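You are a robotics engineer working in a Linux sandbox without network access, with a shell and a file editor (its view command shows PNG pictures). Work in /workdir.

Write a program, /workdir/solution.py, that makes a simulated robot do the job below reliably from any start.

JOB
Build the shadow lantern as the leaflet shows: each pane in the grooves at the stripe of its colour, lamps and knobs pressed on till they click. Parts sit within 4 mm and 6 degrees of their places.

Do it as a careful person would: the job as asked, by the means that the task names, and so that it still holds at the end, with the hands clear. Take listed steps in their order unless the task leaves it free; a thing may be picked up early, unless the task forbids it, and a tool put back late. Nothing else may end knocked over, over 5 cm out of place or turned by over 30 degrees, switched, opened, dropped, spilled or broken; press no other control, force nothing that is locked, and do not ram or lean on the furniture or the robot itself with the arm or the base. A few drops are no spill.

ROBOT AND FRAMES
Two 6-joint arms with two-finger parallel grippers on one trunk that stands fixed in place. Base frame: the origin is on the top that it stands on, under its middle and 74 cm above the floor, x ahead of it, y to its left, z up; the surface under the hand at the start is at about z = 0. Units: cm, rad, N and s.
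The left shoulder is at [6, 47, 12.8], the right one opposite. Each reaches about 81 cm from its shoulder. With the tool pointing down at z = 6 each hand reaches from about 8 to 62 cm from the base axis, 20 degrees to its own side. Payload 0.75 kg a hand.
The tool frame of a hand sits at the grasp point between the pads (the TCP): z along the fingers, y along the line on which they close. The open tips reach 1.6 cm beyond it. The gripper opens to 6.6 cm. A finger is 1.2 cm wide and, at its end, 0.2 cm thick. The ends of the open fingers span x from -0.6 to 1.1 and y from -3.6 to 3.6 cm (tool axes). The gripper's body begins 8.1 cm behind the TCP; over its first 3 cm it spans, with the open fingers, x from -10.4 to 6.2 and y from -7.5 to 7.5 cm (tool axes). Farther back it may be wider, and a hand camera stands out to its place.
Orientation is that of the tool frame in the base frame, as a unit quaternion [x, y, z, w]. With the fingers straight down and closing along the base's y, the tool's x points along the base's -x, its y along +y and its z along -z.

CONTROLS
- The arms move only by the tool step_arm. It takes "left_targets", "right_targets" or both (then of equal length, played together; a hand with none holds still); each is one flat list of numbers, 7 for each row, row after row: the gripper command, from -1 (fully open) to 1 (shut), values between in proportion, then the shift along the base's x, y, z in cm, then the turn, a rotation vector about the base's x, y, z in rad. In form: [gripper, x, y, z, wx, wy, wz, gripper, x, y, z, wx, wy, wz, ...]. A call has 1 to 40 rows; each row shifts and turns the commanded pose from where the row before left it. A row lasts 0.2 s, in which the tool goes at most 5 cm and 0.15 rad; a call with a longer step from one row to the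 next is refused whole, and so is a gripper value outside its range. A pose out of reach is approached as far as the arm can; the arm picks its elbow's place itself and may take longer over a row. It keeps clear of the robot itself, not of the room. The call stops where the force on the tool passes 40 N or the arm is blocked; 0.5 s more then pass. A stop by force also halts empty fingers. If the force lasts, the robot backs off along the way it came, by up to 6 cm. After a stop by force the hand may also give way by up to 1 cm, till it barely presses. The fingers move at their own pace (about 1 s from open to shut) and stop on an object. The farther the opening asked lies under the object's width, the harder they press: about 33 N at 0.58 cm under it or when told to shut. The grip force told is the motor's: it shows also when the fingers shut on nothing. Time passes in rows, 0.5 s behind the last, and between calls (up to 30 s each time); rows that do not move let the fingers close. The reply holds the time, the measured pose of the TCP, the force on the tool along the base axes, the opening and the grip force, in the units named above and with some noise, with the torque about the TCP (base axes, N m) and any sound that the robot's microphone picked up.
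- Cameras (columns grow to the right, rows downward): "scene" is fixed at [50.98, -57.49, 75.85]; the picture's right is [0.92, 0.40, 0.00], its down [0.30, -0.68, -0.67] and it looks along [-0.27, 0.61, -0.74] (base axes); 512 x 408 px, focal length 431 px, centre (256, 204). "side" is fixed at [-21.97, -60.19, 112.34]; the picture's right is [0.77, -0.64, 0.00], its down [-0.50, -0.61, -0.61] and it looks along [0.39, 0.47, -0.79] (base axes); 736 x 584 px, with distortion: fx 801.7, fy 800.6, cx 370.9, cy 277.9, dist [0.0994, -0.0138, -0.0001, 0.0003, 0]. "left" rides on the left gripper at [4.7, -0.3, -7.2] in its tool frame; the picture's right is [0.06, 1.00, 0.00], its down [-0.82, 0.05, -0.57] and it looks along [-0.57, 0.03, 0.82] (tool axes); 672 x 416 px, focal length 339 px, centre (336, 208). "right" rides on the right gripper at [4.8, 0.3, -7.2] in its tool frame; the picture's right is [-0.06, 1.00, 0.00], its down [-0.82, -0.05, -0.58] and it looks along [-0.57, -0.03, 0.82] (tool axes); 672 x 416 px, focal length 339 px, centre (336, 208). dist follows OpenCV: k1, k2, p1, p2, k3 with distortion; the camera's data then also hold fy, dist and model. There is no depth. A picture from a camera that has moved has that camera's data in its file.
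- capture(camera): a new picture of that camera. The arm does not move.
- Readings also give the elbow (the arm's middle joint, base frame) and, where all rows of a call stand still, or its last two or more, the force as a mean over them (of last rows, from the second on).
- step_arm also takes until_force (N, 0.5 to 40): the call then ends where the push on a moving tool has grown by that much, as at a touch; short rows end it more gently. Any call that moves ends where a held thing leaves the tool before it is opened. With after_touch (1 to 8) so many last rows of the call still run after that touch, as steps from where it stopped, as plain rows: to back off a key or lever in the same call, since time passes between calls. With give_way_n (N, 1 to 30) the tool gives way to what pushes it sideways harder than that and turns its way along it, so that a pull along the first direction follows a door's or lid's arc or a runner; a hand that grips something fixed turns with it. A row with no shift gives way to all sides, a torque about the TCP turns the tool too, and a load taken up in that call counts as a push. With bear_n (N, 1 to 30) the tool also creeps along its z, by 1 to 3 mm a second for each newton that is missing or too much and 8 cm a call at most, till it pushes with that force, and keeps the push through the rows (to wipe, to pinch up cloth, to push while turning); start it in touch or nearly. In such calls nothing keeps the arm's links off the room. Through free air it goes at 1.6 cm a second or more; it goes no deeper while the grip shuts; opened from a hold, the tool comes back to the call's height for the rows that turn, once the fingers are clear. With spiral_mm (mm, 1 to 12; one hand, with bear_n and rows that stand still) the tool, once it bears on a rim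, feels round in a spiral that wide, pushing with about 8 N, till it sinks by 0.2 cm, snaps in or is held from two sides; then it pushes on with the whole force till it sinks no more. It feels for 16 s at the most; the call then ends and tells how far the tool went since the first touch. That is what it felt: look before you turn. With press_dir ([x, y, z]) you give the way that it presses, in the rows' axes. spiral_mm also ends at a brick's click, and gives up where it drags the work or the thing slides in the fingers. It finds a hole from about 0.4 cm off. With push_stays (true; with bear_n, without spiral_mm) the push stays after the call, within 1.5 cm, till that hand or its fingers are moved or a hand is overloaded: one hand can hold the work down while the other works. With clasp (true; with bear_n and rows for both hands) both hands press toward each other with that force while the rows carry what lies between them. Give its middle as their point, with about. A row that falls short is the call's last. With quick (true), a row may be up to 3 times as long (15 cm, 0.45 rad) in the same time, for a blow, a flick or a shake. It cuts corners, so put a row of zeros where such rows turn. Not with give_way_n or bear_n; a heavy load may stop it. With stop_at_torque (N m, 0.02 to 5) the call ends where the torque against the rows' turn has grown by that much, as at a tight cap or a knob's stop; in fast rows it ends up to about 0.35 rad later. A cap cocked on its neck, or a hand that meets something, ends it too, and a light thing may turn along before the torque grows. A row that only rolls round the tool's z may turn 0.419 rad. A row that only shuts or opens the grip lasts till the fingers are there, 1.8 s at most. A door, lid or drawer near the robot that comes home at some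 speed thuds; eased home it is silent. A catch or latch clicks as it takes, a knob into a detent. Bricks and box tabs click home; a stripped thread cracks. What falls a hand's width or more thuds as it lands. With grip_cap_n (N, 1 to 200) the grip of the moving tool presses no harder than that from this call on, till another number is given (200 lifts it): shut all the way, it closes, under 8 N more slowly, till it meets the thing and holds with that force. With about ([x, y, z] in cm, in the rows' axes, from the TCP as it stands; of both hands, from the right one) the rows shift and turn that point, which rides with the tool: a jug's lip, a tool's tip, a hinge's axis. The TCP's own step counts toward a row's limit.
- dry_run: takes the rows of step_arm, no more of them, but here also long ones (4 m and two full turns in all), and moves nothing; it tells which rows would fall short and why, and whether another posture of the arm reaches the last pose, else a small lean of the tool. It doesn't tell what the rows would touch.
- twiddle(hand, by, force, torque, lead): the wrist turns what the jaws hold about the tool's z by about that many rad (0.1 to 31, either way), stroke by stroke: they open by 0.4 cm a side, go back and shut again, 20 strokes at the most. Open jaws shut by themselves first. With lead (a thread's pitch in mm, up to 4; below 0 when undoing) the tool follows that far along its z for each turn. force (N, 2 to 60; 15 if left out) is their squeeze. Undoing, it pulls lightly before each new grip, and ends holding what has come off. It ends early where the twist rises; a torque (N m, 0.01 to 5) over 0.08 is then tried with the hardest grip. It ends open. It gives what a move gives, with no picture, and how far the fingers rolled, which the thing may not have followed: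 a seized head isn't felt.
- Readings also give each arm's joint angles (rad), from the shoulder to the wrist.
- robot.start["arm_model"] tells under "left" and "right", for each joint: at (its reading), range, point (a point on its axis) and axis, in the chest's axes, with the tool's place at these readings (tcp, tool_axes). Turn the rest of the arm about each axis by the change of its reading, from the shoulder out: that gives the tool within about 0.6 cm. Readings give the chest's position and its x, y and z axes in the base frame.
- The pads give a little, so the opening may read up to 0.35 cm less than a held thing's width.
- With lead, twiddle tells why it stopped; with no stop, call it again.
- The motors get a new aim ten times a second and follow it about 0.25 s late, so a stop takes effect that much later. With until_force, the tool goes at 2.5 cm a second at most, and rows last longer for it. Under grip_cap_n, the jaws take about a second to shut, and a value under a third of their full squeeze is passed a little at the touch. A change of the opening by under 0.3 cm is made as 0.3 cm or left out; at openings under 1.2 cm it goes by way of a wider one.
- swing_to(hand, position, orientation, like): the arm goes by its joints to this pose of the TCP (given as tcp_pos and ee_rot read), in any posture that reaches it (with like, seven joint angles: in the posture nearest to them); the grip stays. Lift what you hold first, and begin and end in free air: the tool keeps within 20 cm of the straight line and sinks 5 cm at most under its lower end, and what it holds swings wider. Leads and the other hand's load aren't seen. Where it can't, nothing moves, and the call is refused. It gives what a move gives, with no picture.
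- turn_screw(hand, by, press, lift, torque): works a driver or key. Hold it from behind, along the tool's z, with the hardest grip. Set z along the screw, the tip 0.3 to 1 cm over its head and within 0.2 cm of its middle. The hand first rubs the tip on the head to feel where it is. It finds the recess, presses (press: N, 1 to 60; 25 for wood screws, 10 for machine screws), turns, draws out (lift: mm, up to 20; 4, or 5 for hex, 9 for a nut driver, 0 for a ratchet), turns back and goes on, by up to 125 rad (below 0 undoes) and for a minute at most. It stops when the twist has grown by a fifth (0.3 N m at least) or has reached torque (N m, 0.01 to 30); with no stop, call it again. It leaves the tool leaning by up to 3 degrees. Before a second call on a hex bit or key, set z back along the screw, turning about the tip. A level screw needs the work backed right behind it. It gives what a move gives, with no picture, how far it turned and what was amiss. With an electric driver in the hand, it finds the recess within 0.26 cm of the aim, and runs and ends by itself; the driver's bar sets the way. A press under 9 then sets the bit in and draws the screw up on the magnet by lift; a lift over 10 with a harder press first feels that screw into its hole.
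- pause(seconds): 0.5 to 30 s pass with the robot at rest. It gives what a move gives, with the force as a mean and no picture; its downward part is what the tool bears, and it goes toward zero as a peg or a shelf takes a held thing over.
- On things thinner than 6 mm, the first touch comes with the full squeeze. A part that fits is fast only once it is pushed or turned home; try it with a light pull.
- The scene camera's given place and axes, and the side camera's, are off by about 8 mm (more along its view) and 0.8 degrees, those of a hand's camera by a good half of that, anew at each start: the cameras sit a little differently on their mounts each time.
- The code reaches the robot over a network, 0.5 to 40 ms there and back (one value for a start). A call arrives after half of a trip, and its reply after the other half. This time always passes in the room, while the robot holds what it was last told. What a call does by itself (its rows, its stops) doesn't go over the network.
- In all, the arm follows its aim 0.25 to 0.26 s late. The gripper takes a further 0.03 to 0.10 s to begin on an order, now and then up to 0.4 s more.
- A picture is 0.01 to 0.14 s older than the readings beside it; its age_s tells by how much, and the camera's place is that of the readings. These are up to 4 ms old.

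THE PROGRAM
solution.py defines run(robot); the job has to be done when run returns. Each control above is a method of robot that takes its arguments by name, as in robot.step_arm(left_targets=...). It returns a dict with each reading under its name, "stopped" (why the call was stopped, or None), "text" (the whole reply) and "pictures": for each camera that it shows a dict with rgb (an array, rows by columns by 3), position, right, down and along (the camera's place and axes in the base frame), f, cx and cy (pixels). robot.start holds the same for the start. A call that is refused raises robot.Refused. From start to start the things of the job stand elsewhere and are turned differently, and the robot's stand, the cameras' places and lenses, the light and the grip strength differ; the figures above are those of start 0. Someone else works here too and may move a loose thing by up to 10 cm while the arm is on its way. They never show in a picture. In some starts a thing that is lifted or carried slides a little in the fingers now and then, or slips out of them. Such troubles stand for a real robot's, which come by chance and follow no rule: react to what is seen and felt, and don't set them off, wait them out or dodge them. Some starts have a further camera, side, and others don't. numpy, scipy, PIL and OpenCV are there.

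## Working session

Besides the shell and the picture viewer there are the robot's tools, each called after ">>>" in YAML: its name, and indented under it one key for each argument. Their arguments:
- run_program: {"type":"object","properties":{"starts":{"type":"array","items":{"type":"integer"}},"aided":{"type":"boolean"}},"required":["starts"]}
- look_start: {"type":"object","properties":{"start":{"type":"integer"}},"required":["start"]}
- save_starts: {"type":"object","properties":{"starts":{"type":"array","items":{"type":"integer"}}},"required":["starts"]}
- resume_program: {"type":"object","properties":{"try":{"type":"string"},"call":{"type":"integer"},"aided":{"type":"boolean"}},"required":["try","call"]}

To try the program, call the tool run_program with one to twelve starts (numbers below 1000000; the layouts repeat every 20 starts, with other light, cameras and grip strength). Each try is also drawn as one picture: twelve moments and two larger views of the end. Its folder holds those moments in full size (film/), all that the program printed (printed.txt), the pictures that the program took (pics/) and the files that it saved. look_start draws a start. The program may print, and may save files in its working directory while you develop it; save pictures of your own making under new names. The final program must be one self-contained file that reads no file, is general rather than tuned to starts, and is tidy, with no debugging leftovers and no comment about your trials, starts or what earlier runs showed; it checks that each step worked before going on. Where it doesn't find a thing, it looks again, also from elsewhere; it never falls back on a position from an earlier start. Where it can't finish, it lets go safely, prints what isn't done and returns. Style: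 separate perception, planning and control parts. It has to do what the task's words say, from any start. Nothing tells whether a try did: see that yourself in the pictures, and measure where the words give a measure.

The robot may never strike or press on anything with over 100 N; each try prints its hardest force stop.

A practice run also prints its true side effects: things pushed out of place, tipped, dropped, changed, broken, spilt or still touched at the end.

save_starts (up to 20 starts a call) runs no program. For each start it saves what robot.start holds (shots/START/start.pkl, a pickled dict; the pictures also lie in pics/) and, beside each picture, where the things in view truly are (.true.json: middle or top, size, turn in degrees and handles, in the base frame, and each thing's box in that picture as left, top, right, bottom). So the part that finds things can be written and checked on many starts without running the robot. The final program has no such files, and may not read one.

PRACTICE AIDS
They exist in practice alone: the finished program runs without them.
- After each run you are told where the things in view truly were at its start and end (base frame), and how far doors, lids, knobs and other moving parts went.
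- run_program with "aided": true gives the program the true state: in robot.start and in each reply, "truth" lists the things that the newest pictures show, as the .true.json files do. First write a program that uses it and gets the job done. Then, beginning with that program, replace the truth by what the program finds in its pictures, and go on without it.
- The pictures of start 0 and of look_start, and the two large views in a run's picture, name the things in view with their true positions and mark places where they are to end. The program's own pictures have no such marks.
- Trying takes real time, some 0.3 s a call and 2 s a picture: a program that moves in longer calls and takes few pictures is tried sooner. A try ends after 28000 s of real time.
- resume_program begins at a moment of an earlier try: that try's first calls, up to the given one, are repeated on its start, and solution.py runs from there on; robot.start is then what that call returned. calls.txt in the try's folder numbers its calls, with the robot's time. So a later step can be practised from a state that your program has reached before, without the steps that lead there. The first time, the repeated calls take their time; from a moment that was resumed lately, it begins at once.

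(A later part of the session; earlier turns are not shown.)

```bash
cd /workdir; cat src/l_job.py; cat dev/final.py dev/build.py dev/util.py dev/p
```

```text
# ======================================================================================
# The job: the leaflet's steps, and what to do after a setback
# ======================================================================================

ATTEMPTS = 6


def persist(step, recover, failure):
    """Tries a step, and again after a recovery whenever there is a setback."""
    for attempt in range(ATTEMPTS):
        try:
            if attempt:
                recover()
            return step()
        except Setback as setback:
            print(f"Setback: {setback}.")
            print("!!", setback, "call", CALLS())  # DBG
    raise Setback(failure)


class Builder(Fitter):
    """Works through the leaflet."""

    def __init__(self, robot):
        super().__init__(robot)
        self.plan, self.seated, self.memory = None, [], None

    def agenda(self):
        """The seats in the leaflet's order; within a step, the far ones first."""
        base = self.scene.base.T
        return [task for step in LEAFLET for task in
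                sorted(step, key=lambda task: -np.linalg.norm((base @ task[1])[:3, 3] - SHOULDERS[task[0].hand]))]

    def unseated(self, kind):
        return [thing for thing in self.scene.things if thing.kind is kind and thing not in self.seated]

    def fetch(self, kind, seat):
        """Takes up a part for a seat; one that sits amiss on the base goes before those in store."""
        self.plan, parts = None, self.unseated(kind)
        if not parts:
            raise Setback(f"no {kind.name} has been found")
        self.plan = plan_move(self.scene, [part for part in parts if part.mounted] or parts, seat)
        print(kind.name, self.plan.arm.hand, "tilt %.0f cost %.1f" % (np.degrees(np.arccos(-self.plan.pinch[2, 2])), self.plan.cost), seat[:3, 3])  # DBG
        self.make_room(self.plan)
        self.take(self.plan)

    def install(self, kind, seat):
        self.memory = self.scene.belief.remember()
        if not (self.plan and (self.plan.part.held or self.plan.fulfilled)):
            self.fetch(kind, seat)
        if self.plan.part.held:
            self.seat(self.plan)
        self.confirm(self.plan)
        self.seated.append(self.plan.part)
        self.plan = None

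    def note_fall(self, plan):
        """Enters a part that has left the fingers where it most likely came down."""
        scene, part = self.scene, plan.part
        place, doubt = part.middle * (1, 1, 0), 0.6 * part.unrest
        if np.linalg.norm((part.T - plan.origin)[:2, 3]) < 2:
            scene.put(part, plan.origin, doubt)
        elif np.linalg.norm((part.T - mouth(scene, plan))[:2, 3]) < 2:
            scene.put(part, plan.seat, doubt * (0.4, 0.4, 1.5, 0.5, 0.5, 1), scene.base)
        else:
            scene.put(part, upright(*place[:2], TRAY / 2, yaw_of(part.T)), doubt)

    def rise(self, plan):
        """Draws the working hand out of whatever it is at, with the part if it still holds that."""
        scene, arm, part = self.scene, plan.arm, plan.part
        self.drives[arm].relax()
        if part.held and not self.gripping(plan):
            self.note_fall(plan)
        if part.held:
            rise = part.kind.clear - part.kind.entry + self.depth(plan) - 0.4
            near = np.linalg.norm((part.T - mouth(scene, plan))[:2, 3]) < 3
            rise = max(rise if near else plan.origin[2, 3] + plan.lift - part.T[2, 3], 0.5)
            inward = -heading(bearing(arm, part.middle))
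            ways = (shifted(arm.pose(), rise * (UP + share * inward)) for share in (0, 0.3, 0.8))
            self.drives[arm].line(arm.pose(self.reach(arm, *ways)), pace=0.7, free=False)
        elif Space(scene, arm).clearance(arm.q) < ROOM:
            self.drives[arm].fingers(max(arm.gap, part.kind.release))
            self.back_off(arm)

    def put_back(self, plan):
        """Sets the held part down where it was taken."""
        arm, drive, part = plan.arm, self.drives[plan.arm], plan.part
        places = [plan.origin @ inverse(grip) for grip in (part.on_parent, plan.grip)]
        tool = arm.pose(self.reach(arm, *places))
        self.go(arm, self.reach(arm, shifted(tool, (plan.lift + 1) * UP)))
        for rise in np.arange(plan.lift, -0.6, -0.3):
            drive.line(shifted(tool, rise * UP), pace=0.5, free=False, slack=False)
            if arm.pose()[2, 3] > tool[2, 3] + rise + 0.35:
                break
        self.let_go(plan)
        self.scene.put(part, plan.origin, spread(0.25, 0.1, 1, 3))
        self.back_off(arm)

    def track_down(self, thing, arms):
        """Makes sure where a thing is, at its known place or elsewhere; says whether it was found."""
        found = self.inspect(arms[:1], thing)
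        if thing.mounted and not (found and thing.sits_right):
            views = (view for view in CLOSE_VIEWS if self.face(arms[0], thing.middle, [view]))
            shots = [self.scene.photograph(arms[0]) for _ in itertools.islice(views, 2)]
            found |= self.scene.regain(thing, shots)
        found = found or self.seek(thing, arms)
        self.rest(arms[0])
        return found

    def regroup(self, kind):
        """After a setback: draws the arms back and makes sure of the base and of the part."""
        scene, plan = self.scene, self.plan
        if plan:
            self.rise(plan)
        free = [arm for arm in self.nearer_first(scene.base) if not scene.on(arm)]
        for arm in sorted(self.drives, key=lambda arm: plan is not None and arm is plan.arm):
            self.rest(arm)
        for arm in free:
            self.drives[arm].fingers(OPEN)
        scene.belief.recall(self.memory)
        for arm in self.drives:
            arm.wander(3)
        if not self.track_down(scene.base, free):
            raise Setback("the base is nowhere to be seen")
        if plan and plan.part.held:
            scene.belief.loosen(plan.part.pose, SLIDE)
            self.look(plan, [plan.arm], [plan.part])
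            if not (kind in LOOSE and plan.askew):
                return
            self.put_back(plan)
        parts = [plan.part] if plan else self.unseated(kind)
        for thing in [part.parent for part in parts if part.parent and not part.mounted][:1] + parts:
            if not self.track_down(thing, self.nearer_first(thing)):
                if thing.kind not in LOOSE or thing.mounted:
                    raise Setback(f"the {thing.kind.name} is nowhere to be seen")
                scene.forget(thing)
                self.plan = None
        for arm in filter(self.missing, self.drives):
            self.scan(arm)
            self.rest(arm)

    def release(self):
        if self.plan:
            self.rise(self.plan)
            if self.plan.part.held:
                self.put_back(self.plan)

    def stand_down(self):
        """Lets go of what is still held and takes the hands clear."""
        for step in [self.release, *(partial(self.rest, arm) for arm in self.drives)] * 2:
            try:
                step()
            except Setback as setback:
                print(f"Setback: {setback}.")

    def build(self):
        try:
            persist(self.survey, self.stand_down, "the kit could not be surveyed")
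            for kind, seat in self.agenda():
                persist(partial(self.install, kind, seat), partial(self.regroup, kind),
                        f"the {kind.name} could not be seated")
        except Setback as setback:
            left = [kind.name for step in LEAFLET for kind, _ in step]
            for part in self.seated:
                left.remove(part.kind.name)
            print(f"Not finished: {setback}. Still to be seated: {', '.join(left)}.")
        else:
            print("The lantern is built.")
        self.stand_down()


def run(robot):
    Builder(robot).build()
import glob,re,ast,builtins
out=[]
for l in ''.join(open(f).read() for f in sorted(glob.glob('/workdir/src/*.py'))).split('\n'):
    if l.endswith('# DBG'): continue
    m=re.match(r'(\s*).*  # ALT (.*)',l)
    out.append(m.group(1)+m.group(2) if m else l)
s=re.sub(r'\n{4,}','\n\n\n','\n'.join(out))
open('/workdir/solution.py','w').write(s); tree=ast.parse(s); print(len(s.splitlines()),'lines')
g={}; exec(compile(s,'solution.py','exec'),g)
import symtable
def walk(t):
    for y in t.get_symbols():
        if y.is_global() and y.is_referenced() and y.get_name() not in g and not hasattr(builtins,y.get_name()): print('undefined',y.get_name(),t.get_name())
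        if t.get_type()=='function' and y.is_local() and not y.is_referenced() and not y.is_parameter() and y.get_name()!='_' and not any(y.get_name() in [z.get_name() for z in c.get_symbols()] for c in kids(t)): print('unused local',y.get_name(),t.get_name())
    for c in t.get_children(): walk(c)
def kids(t): return [k for c in t.get_children() for k in [c]+kids(c)]
walk(symtable.symtable(s,'s','exec'))
words=re.findall(r'\w+',s)
for n in ast.walk(tree):
    names=[n.name] if isinstance(n,(ast.FunctionDef,ast.ClassDef)) else [x.id for t in n.targets for x in ast.walk(t) if isinstance(x,ast.Name) and x.id.isupper()] if isinstance(n,ast.Assign) else [a.asname or a.name for a in n.names] if isinstance(n,(ast.Import,ast.ImportFrom)) else []
    for x in names:
        if words.count(x)<2 and not x.startswith('__') and x!='run': print('never used',x)
print('long lines',sum(len(l)>120 for l in s.split('\n')))
import sys,glob
s=''.join(open(f).read() for f in sorted(glob.glob('/workdir/src/*.py')))
for x in sys.argv[1:]: s+='\n\n'+open(f'/workdir/dev/{x}.py').read()
open('/workdir/solution.py','w').write(s); compile(s,'solution.py','exec'); print(len(s.splitlines()),'lines')
import sys,glob,json,pickle,re,os
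import numpy as np, cv2
np.set_printoptions(linewidth=200,suppress=True,precision=3)
sys.path[:0]=['/workdir/dev','/workdir']
from mont import mont
from zoom import zoom
def load_src(g,upto='z'):
    for f in sorted(glob.glob('/workdir/src/*.py')):
        if os.path.basename(f)[0]<=upto: exec(compile(open(f).read(),f,'exec'),g)
def picfile(f):
    j=json.load(open(f[:-4]+'.json')); j['rgb']=cv2.imread(f)[...,::-1]; return j
def camT(p):
    R=np.array([p['right'],p['down'],p['along']]).T; u,_,v=np.linalg.svd(R); T=np.eye(4); T[:3,:3]=u@v; T[:3,3]=p['position']; return T
def sub(f,a,b,n=1):
    s=open(f).read(); assert a in s,(f,a); open(f,'w').write(s.replace(a,b) if n==0 else s.replace(a,b,n))
def overlay(shot,fit,s=2,box=None,gamma=.7,hull=False):
    im=cv2.resize(shot.rgb[...,::-1].astype(np.uint8),None,fx=s,fy=s,interpolation=cv2.INTER_CUBIC); im=(255*(im/255.)**gamma).astype(np.uint8)
    for c in (fit.contours if hasattr(fit,'contours') else fit):
        if c.shot is not shot: continue
        T=shot.placed[c.item]; px=shot.pixels(c.points@T[:3,:3].T+T[:3,3])
        for u,h in zip(px,c.hits()):
            cv2.circle(im,(int((u[0]+.5)*s*8-4),int((u[1]+.5)*s*8-4)),7,(0,255,0) if h>.3 else (255,0,255),-1,cv2.LINE_AA,3)
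    if box is not None: im=im[max(0,int(box[1]*s)):int(box[3]*s),max(0,int(box[0]*s)):int(box[2]*s)]
    return im
class Replay:
    """serves a logged try: exact=True call by call, else the readings just before each next picture"""
    Refused=Exception
    def __init__(s,run,exact=False,first=0):
        s.dir=glob.glob(f'/workdir/runs/{run}')[0]; s.start,s.log=pickle.load(open(s.dir+'/log.pkl','rb')); s.k=first; s.exact=exact
        s.files=sorted(f for f in glob.glob(s.dir+'/pics/*.png') if not os.path.basename(f).startswith('000_')); s.files.sort(key=lambda f:int(os.path.basename(f).split('_')[0]))
        caps=[i for i,e in enumerate(s.log) if e[1]=='capture']; s.file=dict(zip(caps,s.files[len(s.files)-len(caps):])); s.truth=s.start.get('truth')
    def nextcap(s):
        while s.log[s.k][1]!='capture': s.k+=1
    def step_arm(s,**kw):
        if s.exact: s.k+=1; return s.log[s.k-1][3]
        j=s.k
        while j<len(s.log) and s.log[j][1]!='capture': j+=1
        while s.log[j-1][1]=='capture': j-=1
        return s.log[j-1][3]
    def capture(s,camera):
        s.nextcap(); rep=s.log[s.k][3]; assert camera in rep['pictures'],('camera differs',s.k)
        p=dict(rep['pictures'][camera]); p['rgb']=cv2.imread(s.file[s.k])[...,::-1]; s.k+=1; s.lastfile=s.file[s.k-1]
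        return dict(rep,pictures={camera:p})
def load_all(g):
    load_src(g); exec(compile(open('/workdir/dev/harness.py').read(),'harness','exec'),g)
def plot(panels,out='v/a.png',cols=3,W=440,H=340):
    """panels: list of (title,[(x,y,line),...])"""
    ims=[]; C=[(0,0,220),(220,0,0),(0,150,0),(0,150,220),(200,0,200),(0,0,0),(150,150,0)]
    for title,series in panels:
        im=np.full((H,W,3),255,np.uint8); X=np.concatenate([np.ravel(s[0]) for s in series]); Y=np.concatenate([np.ravel(s[1]) for s in series])
        lo=np.array([X.min(),Y.min()],float); hi=np.array([X.max(),Y.max()],float); m=(hi-lo)*.04+1e-9; lo-=m; hi+=m
        f=lambda x,y:(int(40+(x-lo[0])/(hi[0]-lo[0])*(W-45)),int(H-20-(y-lo[1])/(hi[1]-lo[1])*(H-35)))
        for k in (0,1):
            st=10**np.floor(np.log10((hi[k]-lo[k])/2.5)); st*=1 if (hi[k]-lo[k])/st<10 else 2 if (hi[k]-lo[k])/st<18 else 5
            for v in np.arange(np.ceil(lo[k]/st),hi[k]/st)*st:
                a,b=(f(v,lo[1]),f(v,hi[1])) if k==0 else (f(lo[0],v),f(hi[0],v)); cv2.line(im,a,b,(225,225,225))
                cv2.putText(im,'%g'%round(v,6),(a[0]-10,H-5) if k==0 else (0,a[1]+4),0,.38,(0,0,0))
        for s,c in zip(series,C*9):
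            P=[f(x,y) for x,y in zip(np.ravel(s[0]),np.ravel(s[1]))]
            for p in P: cv2.circle(im,p,2,c,-1)
            if len(s)>2 and s[2]:
                for p,q in zip(P,P[1:]): cv2.line(im,p,q,c,1,cv2.LINE_AA)
        cv2.putText(im,title,(45,12),0,.45,(0,0,0)); ims.append(im)
    mont(ims,out,cols)
def fused(rep,h,g):
    T=g['read_pose'](rep,h); j=np.delete(rep[h+'_joint angles'],2)*((-1,1,1,-1,1,-1) if h=='left' else 1); F=g['forward'](h,j); J=g['jacobian'](h,j,F[:3,3])
    w=np.array([100]*3+[1000]*3); r=np.r_[T[:3,3]-F[:3,3],g['rotvec'](T[:3,:3]@F[:3,:3].T)]
    A=J*w[:,None]; return j+np.linalg.solve(A.T@A+np.eye(6)/.00055**2,A.T@(r*w))
def between(f,a,b,new):
    s=open(f).read(); i=s.index(a); j=s.index(b,i) if b else len(s); open(f,'w').write(s[:i]+new+s[j:])
SRC={c:(glob.glob(f'/workdir/src/{c}_*.py') or [None])[0] for c in 'abcdefghijkl'}
#!/bin/bash
cd /workdir; export OMP_NUM_THREADS=1 OPENBLAS_NUM_THREADS=1 PYTHONPATH=$PYTHONPATH:/workdir/dev; exec python3 "$@"
```

```bash
cd /workdir; for f in shadow q2 q3 q4 q5 q6 t18; do echo "#### $f"; cat dev/$f.py; done; ls /tmp/shadow
```

```text
#### shadow
"""Replays a try that has no log from its pictures alone: shadow.py RUN STARTLOGRUN [from-state] [last call]"""
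from util import *; load_all(globals())
RUN=glob.glob(f'/workdir/runs/{sys.argv[1]}')[0]; OUT=os.environ.get('OUT','/tmp/shadow'); os.makedirs(OUT,exist_ok=True)
calls=[l.split() for l in open(RUN+'/calls.txt')]; caps=[int(c[0]) for c in calls if c[3]=='capture']
files=sorted((f for f in glob.glob(RUN+'/pics/*.png') if not os.path.basename(f).startswith('000_')),key=lambda f:int(os.path.basename(f).split('_')[0]))[-len(caps):]
class Fake:
    Refused=Exception; first=0; clock=0; truth=[]; k=0
    @property
    def n(s): return caps[s.k-1]
    def hand(s,d=0): return files[s.k+d].split('_')[-1][:-4]
    def pair(s,d=0): return caps[s.k+d+1]==caps[s.k+d]+1
    def capture(s,camera):
        assert camera==s.hand(),('diverged',camera,files[s.k],caps[s.k]); s.lastfile=files[s.k]; s.k+=1
        return {'pictures':{camera:picfile(s.lastfile)}}
rb=Fake(); rb.start=pickle.load(open(glob.glob(f'/workdir/runs/{sys.argv[2]}')[0]+'/log.pkl','rb'))[0]; _ROBOT[:]=[rb]
def q_of(arm,d=0): return backward(arm.hand,camera_pose(picfile(files[rb.k+d]))@inverse(arm.nominal_mount))
def follow(s,path,pace=0): s.arm.q=path[-1]
def fingers(s,gap,squeeze=0): s.arm.gap=gap
Drive.follow,Drive.fingers=follow,fingers
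def snap(arm):
    d=next(d for d in range(20) if rb.hand(d)==arm.hand); arm.q=q_of(arm,d)
def infer(job,kind,seat):
    sc=job.scene; arm=sc.arms[rb.hand()]; T=arm.pose(q_of(arm)); best=[]; turns=np.arange(0,6.28,kind.period or 20*DEG)
    for part in job.unseated(kind):
      for retreat in (0,.25,.45):
        for (x,y,z,az),tilt,turn in itertools.product(kind.pinches,range(0,61,5),turns):
            p=Plan(arm,part,turn,rigid(tool_turn(az,tilt*DEG),(x,y,z))@upright(z=-retreat),seat,kind.lift,0)
            e=twist_between(T,backed(p.grasp(),6)); best.append((np.linalg.norm(e*(1,1,1,30,30,30))+3*retreat,tilt,p))
    e,tilt,p=min(best,key=lambda b:b[0]); print(kind.name,arm.hand,'tilt',tilt,'miss %.2f'%e,seat[:3,3],'call',caps[rb.k]); return p
def part_replay(job,kind,seat):
    sc=job.scene; job.memory=sc.belief.remember(); job.plan=plan=infer(job,kind,seat); arm=plan.arm; other=sc.other(arm); part=plan.part
    snap(other); other.gap=6.6; arm.gap=kind.opening
    while rb.hand()==arm.hand: job.sight([arm],part)
    arm.q=job.reach(arm,plan.grasp()); arm.gap=kind.width-(.17 if kind is KNOB else .08); job.grasped(plan); arm.q=job.reach(arm,shifted(arm.pose(),plan.lift*UP))
    job.sight([other],sc.base)
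    T=arm.pose(q_of(arm))@part.on_parent; turns=np.arange(0,6.28,kind.period or 20*DEG)
    plan.seat=min((seat@upright(yaw=t) for t in turns),key=lambda s:np.linalg.norm(twist_between(sc.base.T@s,T)[3:]))
    sc.belief.loosen(part.pose,.5*kind.grip_doubt); sc.belief.loosen(sc.base.pose,spread(.05,0,0,.3)); job.look(plan,[arm]); first=True
    while True:
        if not rb.pair():
            if rb.hand()==arm.hand and not first: job.unsettle(plan,2); arm.wander(1)
            first=False; job.look(plan,[sc.arms[rb.hand()]]); continue
        for d in (0,1): sc.arms[rb.hand(d)].q=q_of(sc.arms[rb.hand(d)],d)
        if np.linalg.norm((part.T-sc.base.T@plan.seat)[:3,3])>1.6 and job.depth(plan)>-.5 and (part.T-sc.base.T@plan.seat)[2,3]>kind.entry+1.5 or kind.entry<3 and job.depth(plan)<-1.6 or away(job,plan): break
        if kind.wide and job.depth(plan)>.4: job.look(plan,job.drives,[part])
        else: job.unsettle(plan); job.look(plan,job.drives)
    arm.gap=min(OPEN,kind.width+3) if kind not in (RED_PANE,YELLOW_PANE) else kind.release; job.presume_seated(plan); s=job.sight(job.drives,part); print('  confirm',np.round(s,2),twist_between(plan.seat,part.on_parent))
    bar=[s]
    while not convincing(bar): bar.append(job.sight([sc.arms[rb.hand()]],part))
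    job.seated.append(part); print('  == done',rb.n,part.middle,'base',sc.base.T[:3,3],round(np.degrees(yaw_of(sc.base.T)),2))
def away(job,plan):
    T=job.scene.base.T@plan.seat@inverse(plan.part.on_parent)
    return min(np.linalg.norm((backed(T,w)-plan.arm.pose())[:3,3]) for w in (3,4,5))<1.0 and not (plan.part.kind.entry>3 and np.linalg.norm((plan.part.T-mouth(job.scene,plan))[:3,3])<2)
if __name__=='__main__':
    if len(sys.argv)>3 and sys.argv[3]!='0': job,rb.k,todo=load_state(f'{OUT}/{sys.argv[3]}.pkl',rb)
    else:
        job=Builder(rb); job.survey(); todo=job.agenda(); dump_state((job,rb.k,todo),rb,f'{OUT}/{rb.n}.pkl')
    while todo and rb.n<int(sys.argv[4]):
        part_replay(job,*todo.pop(0)); dump_state((job,rb.k,todo),rb,f'{OUT}/{rb.n}.pkl')
#### q2
import sys,os; sys.argv=[sys.argv[0],'054_start1020','055_start1020']
exec(open('/workdir/dev/shadow.py').read().split("if __name__")[0])
job,rb.k,todo=load_state(f'{OUT}/526.pkl',rb); ims=[]
orig=Scene.study
def study(self,shots,subjects,method=Fit):
    held=job.plan.part.held
    if held and rb.n in(538,540,542,544):
        self.stage(shots,subjects); cs=contours_of(shots)
        for c in cs: c.match(1.5)
        ims.append(overlay(shots[0],cs,2,(170,0,672,300) if shots[0].arm.hand=='left' else (150,0,500,200)).copy())
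    r=orig(self,shots,subjects,method)
    if held and rb.n in(538,540,542,544):
        self.stage(shots,subjects); cs=contours_of(shots)
        for c in cs: c.match(1.5)
        ims.append(overlay(shots[0],cs,2,(170,0,672,300) if shots[0].arm.hand=='left' else (150,0,500,200)).copy())
    return r
Scene.study=study
part_replay(job,*todo.pop(0))
mont([cv2.resize(i,None,fx=.75,fy=.75,interpolation=cv2.INTER_AREA) for i in ims[:2]]+ims[4:],'v/a.png',2)
#### q3
import re,glob,sys,numpy as np,collections
N=collections.Counter()
for d in sorted(sum((glob.glob(f'/workdir/runs/{a}*') for a in sys.argv[1:]),[])):
    try: L=open(d+'/out.txt').read().split('\n')
    except OSError: continue
    N['runs']+=1; prev=None
    for i,l in enumerate(L):
        if ' cost ' in l: k=l.split(' left')[0].split(' right')[0]; hand='left' if ' left ' in l else 'right'; prev=None
        m=re.search(r'look (left right|left|right) (\[\[.*\]\]) doubt ([\d.]+) grip \[(.*?)\] off \[(.*?)\]',l)
        if not m: continue
        g=np.array(m[4].split(),float); off=np.array(m[5].split(),float); who='pair' if ' ' in m[1] else 'own' if m[1]==hand else 'other'; N[who]+=1
        if 'jump!' in l:
            N[who,'jump']+=1
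            if who=='other': print(d[-13:],k,who,re.findall(r'jump!? -?\d+/\d+',l),m[2][:70],'dgrip',(g-prev[0]).round(2)[[0,2,4]],'doff',(off-prev[1])[:3].round(1),'| own',own[:90])
        if who=='own': own=m[2]
        prev=g,off
print(N)
#### q4
import sys,os; A=sys.argv[1:]; sys.argv=[sys.argv[0],'054_start1020','055_start1020']
exec(open('/workdir/dev/shadow.py').read().split("if __name__")[0])
job,rb.k,todo=load_state(f'{OUT}/{A[0]}.pkl',rb); sc=job.scene; L,R=sc.arms['left'],sc.arms['right']; ims=[]
while todo[0][0] is not KNOB: part_replay(job,*todo.pop(0))
orig=Scene.study
def study(self,shots,subjects,method=Fit):
    r=orig(self,shots,subjects,method); plan=job.plan
    if plan.part.held and rb.n>=int(A[1]) and len(subjects)<5:
      self.stage(shots,subjects); cs=contours_of(shots)
      for c in cs: c.match(1.5)
      for sh in shots:
        u=sh.project(apply(plan.part.T,0*UP)).astype(int); u=np.clip(u,(60,55),(612,361))
        im=overlay(sh,cs,3,(u[0]-60,u[1]-55,u[0]+60,u[1]+55)).copy(); cv2.putText(im,f'{rb.n} '+sh.arm.hand,(3,14),0,.5,(255,255,255),1); ims.append(im)
    return r
Scene.study=study
kind,seat=todo.pop(0); job.memory=sc.belief.remember(); job.plan=plan=infer(job,kind,seat); part=plan.part
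snap(R); L.gap=kind.opening; job.sight([L],part); L.q=job.reach(L,plan.grasp()); L.gap=1.53; job.grasped(plan); L.q=job.reach(L,shifted(L.pose(),3.5*UP)); job.sight([R],sc.base)
T=L.pose(q_of(L))@part.on_parent; plan.seat=min((seat@upright(yaw=t) for t in np.arange(0,6.28,20*DEG)),key=lambda s:np.linalg.norm(twist_between(sc.base.T@s,T)[3:]))
def bring(): sc.belief.loosen(part.pose,.5*kind.grip_doubt); sc.belief.loosen(sc.base.pose,spread(.05,0,0,.3))
def looks(last):
    while rb.n<last:
        print(caps[rb.k],end=''); 
        if rb.pair(): job.unsettle(plan); job.look(plan,job.drives)
        else: job.look(plan,[sc.arms[rb.hand()]])
bring(); looks(598); job.unsettle(plan,2); L.wander(1); looks(621)
def regroup():
    print('regroup'); snap(L); sc.belief.recall(job.memory); L.wander(3); R.wander(3); job.sight([R],sc.base); snap(R); sc.belief.loosen(part.pose,SLIDE); job.look(plan,[L],[part]); job.sight([R],sc.base); bring()
regroup(); looks(643); regroup(); looks(676)
mont(ims,'v/a.png',4)
#### q5
import sys,os; A=sys.argv[1:]; sys.argv=[sys.argv[0],'054_start1020','055_start1020']
exec(open('/workdir/dev/shadow.py').read().split("if __name__")[0])
job,rb.k,todo=load_state(f'{OUT}/558.pkl',rb); sc=job.scene; L,R=sc.arms['left'],sc.arms['right']; ims=[]
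kind,seat=todo.pop(0); job.plan=plan=infer(job,kind,seat); part=plan.part; L.gap=6.6; L.wander(3)
sc.put(part,part.T,spread(0.25,.1,1,3))
def show(shots,thing):
    sc.stage(shots,[thing]); cs=contours_of(shots)
    for c in cs: c.match(1.5)
    for sh in shots:
        u=sh.project(thing.middle).astype(int)
        if not sh.inside(u,0): continue
        u=np.clip(u,(30,28),(642,388)); im=overlay(sh,cs,4,(u[0]-30,u[1]-28,u[0]+30,u[1]+28)).copy(); cv2.putText(im,f'{rb.n} {np.degrees(lean_of(thing.T)):.0f}',(3,14),0,.5,(0,0,255),1); ims.append(im)
def goto(n): rb.k=caps.index(n)
goto(715)
for _ in range(4): print(job.sight([L],part))
shots=[sc.photograph(L) for _ in range(5)]; more=[sc.photograph(L) for _ in range(2)]
sc.surveyed=False
G=sc.guesses(part,shots,12)
for d in G[:3]:
    print(d.middle,np.degrees(lean_of(d.T)).round(),d.T[:3,2])
    if sc.relocate(part,d,shots+more): show(shots+more,part); break
for n in (909,911,915):
    goto(n); L.gap=6.6 if n<915 else 3.3; k=rb.k; print(job.sight([L],part),part.T[:3,2]); rb.k=k; show([sc.photograph(L)],part)
mont(ims,'v/a.png',5)
#### q6
import glob,re,collections
n=0
for d in sorted(glob.glob('/workdir/runs/0[2-5]*')):
    for f in ('out.txt','printed.txt'):
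        try: t=open(d+'/'+f).read()
        except OSError: continue
        if 'lantern is built' not in t and 'Not fin' not in t: continue
        n+=1; k='?'; ev=[]
        for l in t.split('\n'):
            if ' cost ' in l: k=l.split(' left')[0].split(' right')[0]
            if l.startswith('Setback') and re.search('left the|missed|no longer|not where|slid',l): ev.append(k+': '+l[9:60].replace('arm was stopped (stopped in row','row'))
        if ev: print(d[-13:],'FAULT' if 'FAULT' in t else '','ok' if 'lantern is built' in t else 'FAILED',dict(collections.Counter(ev)))
        break
print(n)
#### t18
# t18.py KIND runs...: shadow replay of one step with other landmarks; prints the believed offset once the part is truly in
from util import *
import io,contextlib
load_all(globals())
exec(open('/workdir/dev/x_fault.py').read().split('@experiment')[0],globals())
def mark(*a): pass
name=sys.argv[1]; extra_kind={'knob':FRAME,'wheel':DRUM}[name]
def shadow(run,c0,c1,c2,more):
    robot=Replay(run); robot.first=0; _ROBOT[:]=[robot]; robot.n=0
    j1,p1=load_state(f'runs/{run}/s{c1}.pkl',robot); job,_=load_state(f'runs/{run}/s{c0}.pkl',robot); sc=job.scene
    if len(sc.things)!=len(j1.scene.things): return None
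    job.__class__=Builder
    part=sc.things[j1.scene.things.index(p1.part)]; arm=sc.arms[p1.arm.hand]
    plan=Plan(arm,part,p1.turn,p1.pinch,p1.seat,p1.lift,p1.cost)
    subjects=job.subjects(plan)+[t for t in sc.on(sc.base) if t.kind is extra_kind and more]
    phase=0; offs=[]; buf=io.StringIO()
    with contextlib.redirect_stdout(buf):
      for k in range(c0,c2):
        n,nm,kw,rep=robot.log[k]
        if nm=='capture':
            if k>=c1: break
            robot.k=k; a=sc.arms[kw['camera']]
            if phase==0: job.sight([a],part)
            elif phase==1: job.sight([a],sc.base); phase=2
            else:
                if phase==2: sc.belief.loosen(part.pose,.5*part.kind.grip_doubt); sc.belief.loosen(sc.base.pose,spread(0.05,0,0,0.3)); phase=3
                job.look(plan,[a],subjects)
        else:
            rows=kw.get(arm.hand+'_targets')
            if phase==3 and rows and len(rows)==7: break
            for a in sc.arms.values(): a.read(rep)
            if phase==0 and rows and len(rows)==7 and rows[0]>.99: job.grasped(plan); phase=1
            if k>=c1: offs.append((job.off(plan),arm.force[2]))
    inn=[o for o,f in offs if o[2]<-5 and f<9]
    return (np.mean(inn,0)[:2] if inn else np.full(2,np.nan)),misgiving(sc,plan),offs[0][0][:2] if offs else None,buf.getvalue()
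res=[]
for run in sys.argv[2:]:
    t=open(f'runs/{run}/out.txt').read(); ev=[]; kind=None
    for l in t.split('\n'):
        m=re.match(r'(lamp|spindle|drum|vane wheel|post|red pane|yellow pane|top frame|knob) (left|right) tilt',l)
        if m: kind=m.group(1).split()[-1]
        m=re.search(r'== (over|done) call (\d+)',l)
        if m: ev.append((kind,m.group(1),int(m.group(2))))
        if l.startswith('!!'): ev.append((kind,'!!',0))
    for i,(k,w,c) in enumerate(ev):
        if k==name and w=='over' and ev[i-1][1]=='done':
            c2=next(e[2] for e in ev[i+1:]+[(0,0,c+30)] if e[2])
            try: r=[shadow(run,ev[i-1][2],c,c2,more) for more in (0,1)]
            except Exception as e: print(run,c,'failed',repr(e)); continue
            if r[0] is None: continue
            print(run,c,'old',r[0][0].round(1),'%.3f'%r[0][1],'new',r[1][0].round(1),'%.3f'%r[1][1],'shift',(r[1][2]-r[0][2]).round(1),'jumps',[x[3].count('jump!') for x in r],flush=True)
            if os.environ.get('V'): print(r[1][3])
            res.append([x[0] for x in r])
a=np.array(res); print('rms old,new',np.sqrt(np.nanmean((a**2).sum(2),0)),'max',np.nanmax(np.linalg.norm(a,axis=2),0))
102.pkl
135.pkl
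177.pkl
208.pkl
244.pkl
280.pkl
320.pkl
352.pkl
38.pkl
397.pkl
439.pkl
483.pkl
526.pkl
558.pkl
633.pkl
68.pkl
```

```bash
cd /workdir; cat dev/harness.py dev/x_exp.py dev/x_fault.py; ls runs | tail -50
```

```text
# ---- development harness (appended to the program for practice runs only)
import pickle as _pk, time as _time, traceback as _tb, sys as _sys, io as _io, os as _os
np.set_printoptions(linewidth=200, suppress=True, precision=3)
class Logged:
    def __init__(s, robot):
        s.r=robot; s.start=robot.start; s.Refused=robot.Refused; s.log=[]; s.n=0; s.first=0; s.clock=0; s.truth={}; s.note(robot.start)
    def note(s,rep):
        for t in rep.get('truth') or []: pass
        if rep.get('truth'): s.truth=rep['truth']
    def __getattr__(s,name):
        f=getattr(s.r,name)
        def call(**kw):
            rep=f(**kw); s.n+=1; s.note(rep); s.last=rep; s.clock=rep.get('clock',s.clock)
            r=dict(rep); r['pictures']={c:{k:v for k,v in p.items() if k!='rgb'} for c,p in (rep.get('pictures') or {}).items()}
            s.log.append((s.n,name,kw,r)); return rep
        return call
    def save(s):
        st=dict(s.start); st['pictures']={c:{k:v for k,v in p.items() if k!='rgb'} for c,p in (st.get('pictures') or {}).items()}
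        _pk.dump((st,s.log),open('log.pkl','wb'))
def _consts():
    return {n:v for n,v in globals().items() if isinstance(v,(Kind,Stand,Shape,type)) and not n.startswith('_')}
def dump_state(obj,robot,name):
    ids={id(v):n for n,v in _consts().items() if not isinstance(v,type) or v.__module__==Kind.__module__}
    class P(_pk.Pickler):
        def persistent_id(s,o):
            return 'robot' if o is robot else ids.get(id(o))
    with open(name,'wb') as f: P(f).dump(obj)
def load_state(name,robot):
    class U(_pk.Unpickler):
        def persistent_load(s,n): return robot if n=='robot' else globals().get(n,Builder)
    return U(open(name,'rb')).load()
_ROBOT=[]
def CALLS(): return _ROBOT[0].n if _ROBOT else 0
def extra(rep):
    import re
    return [l for l in rep['text'].split('\n') if not re.match(r'(left|right)(_| joints allow)|clock|chest|stops so far',l)]
def tr(robot,name,at=None):
    c=[t for t in robot.truth if name in t['name']]
    if at is not None: c=sorted(c,key=lambda t:np.linalg.norm(np.array(t['centre'])-at))[:1]
    return [(t['centre'],t['foot_top_z'],t['yaw'],t['tilt']) for t in c]
def experiment(body):
    def run(robot):
        robot=Logged(robot); _ROBOT[:]=[robot]; t=_time.time(); so=_sys.stdout; _sys.stdout=open('out.txt','w',buffering=1)
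        try: body(robot)
        except Exception: print(_tb.format_exc())
        _sys.stdout=so; print('time',_time.time()-t); robot.save()
    return run
def mark(job,plan,what):
    robot=job.scene.robot; part=plan.part; n=robot.n+robot.first
    print('  ==',what,'call',n,'clock',robot.clock,'true',tr(robot,part.kind.name.split()[-1],part.middle),'mine',part.middle,'base',[b[::2] for b in tr(robot,'base')],job.scene.base.T[:3,3],'drag',(1e3*job.drives[plan.arm].drag).round())
    dump_state((job,plan),robot,f's{n}.pkl')
def resumed(robot,run,call):
    robot.first=call; r=load_state(f'/workdir/runs/{run}/s{call}.pkl',robot); r[0].__class__=Builder; return r
def remaining(job):
    sc=job.scene
    return [(k,s) for k,s in job.agenda() if not any(t.kind is k and np.linalg.norm((t.on_parent-s)[:3,3])<1.5 for t in sc.on(sc.base))]
@experiment
def run(robot):
    print(_os.getcwd()); Builder(robot).build()
class Faulty(Builder):
    """Shifts the program's own belief about a thing, so that the search for a moved thing gets exercised."""
    faults=None
    def fetch(self, kind, seat):
        sc=self.scene
        if self.faults is None:
            self.rng=np.random.default_rng(int(abs(sc.base.T[0,3])*1e4)); r=self.rng
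            self.faults={int(k):'part' for k in (r.choice([0,1]),r.choice([2,3,4]),r.choice([5,7,9,11,13,13]),r.choice([14,15,16,17]))}
            self.faults[int(r.choice([2,3,6,8,10,12,16]))]='base'
        what=self.faults.pop(len(self.seated),None)
        if what:
            part=plan_move(sc,self.unseated(kind),seat).part; thing=sc.base if what=='base' else part.parent or part
            T=thing.pose.T; family=[thing]+sc.on(thing); others=[t for t in sc.things if t not in family]
            area=AREAS['base'] if what=='base' else sc.before_leaflet(AREAS[thing.kind.hand])
            for _ in range(300):
                d=self.rng.uniform(1.5,10)*heading(self.rng.uniform(0,6.3)); thing.pose.T=thing.pose.mean=shifted(T,d)@upright(yaw=self.rng.uniform(-.3,.3))
                if all(lo+4<v<hi-2 for v,(lo,hi) in zip(thing.middle,area)) and all(f.hull().distance(o.hull(),1)>.8 for o in others for f in family):
                    print('!! FAULT',thing.kind.name,d.round(1),'call',CALLS()); break
            else: thing.pose.T=thing.pose.mean=T
        super().fetch(kind, seat)
@experiment
def run(robot):
    print(_os.getcwd()); Faulty(robot).build()
043_start920
043_start921
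043_start922
043_start923
043_start924
043_start925
043_start926
043_start927
043_start928
043_start929
044_start924
045_start927
046_start930
046_start931
046_start932
046_start933
046_start934
046_start935
046_start936
046_start937
046_start938
046_start939
048_start931
049_start1002
049_start1005
049_start1007
049_start1009
049_start1011
049_start1012
049_start1015
049_start1019
049_start929
049_start931
050_start711
050_start931
051_start931
052_start931
053_start931
054_start1020
054_start1021
054_start1022
054_start1023
054_start1024
054_start1025
054_start1026
054_start1027
054_start1028
054_start1029
055_start1020
055_start1024
```

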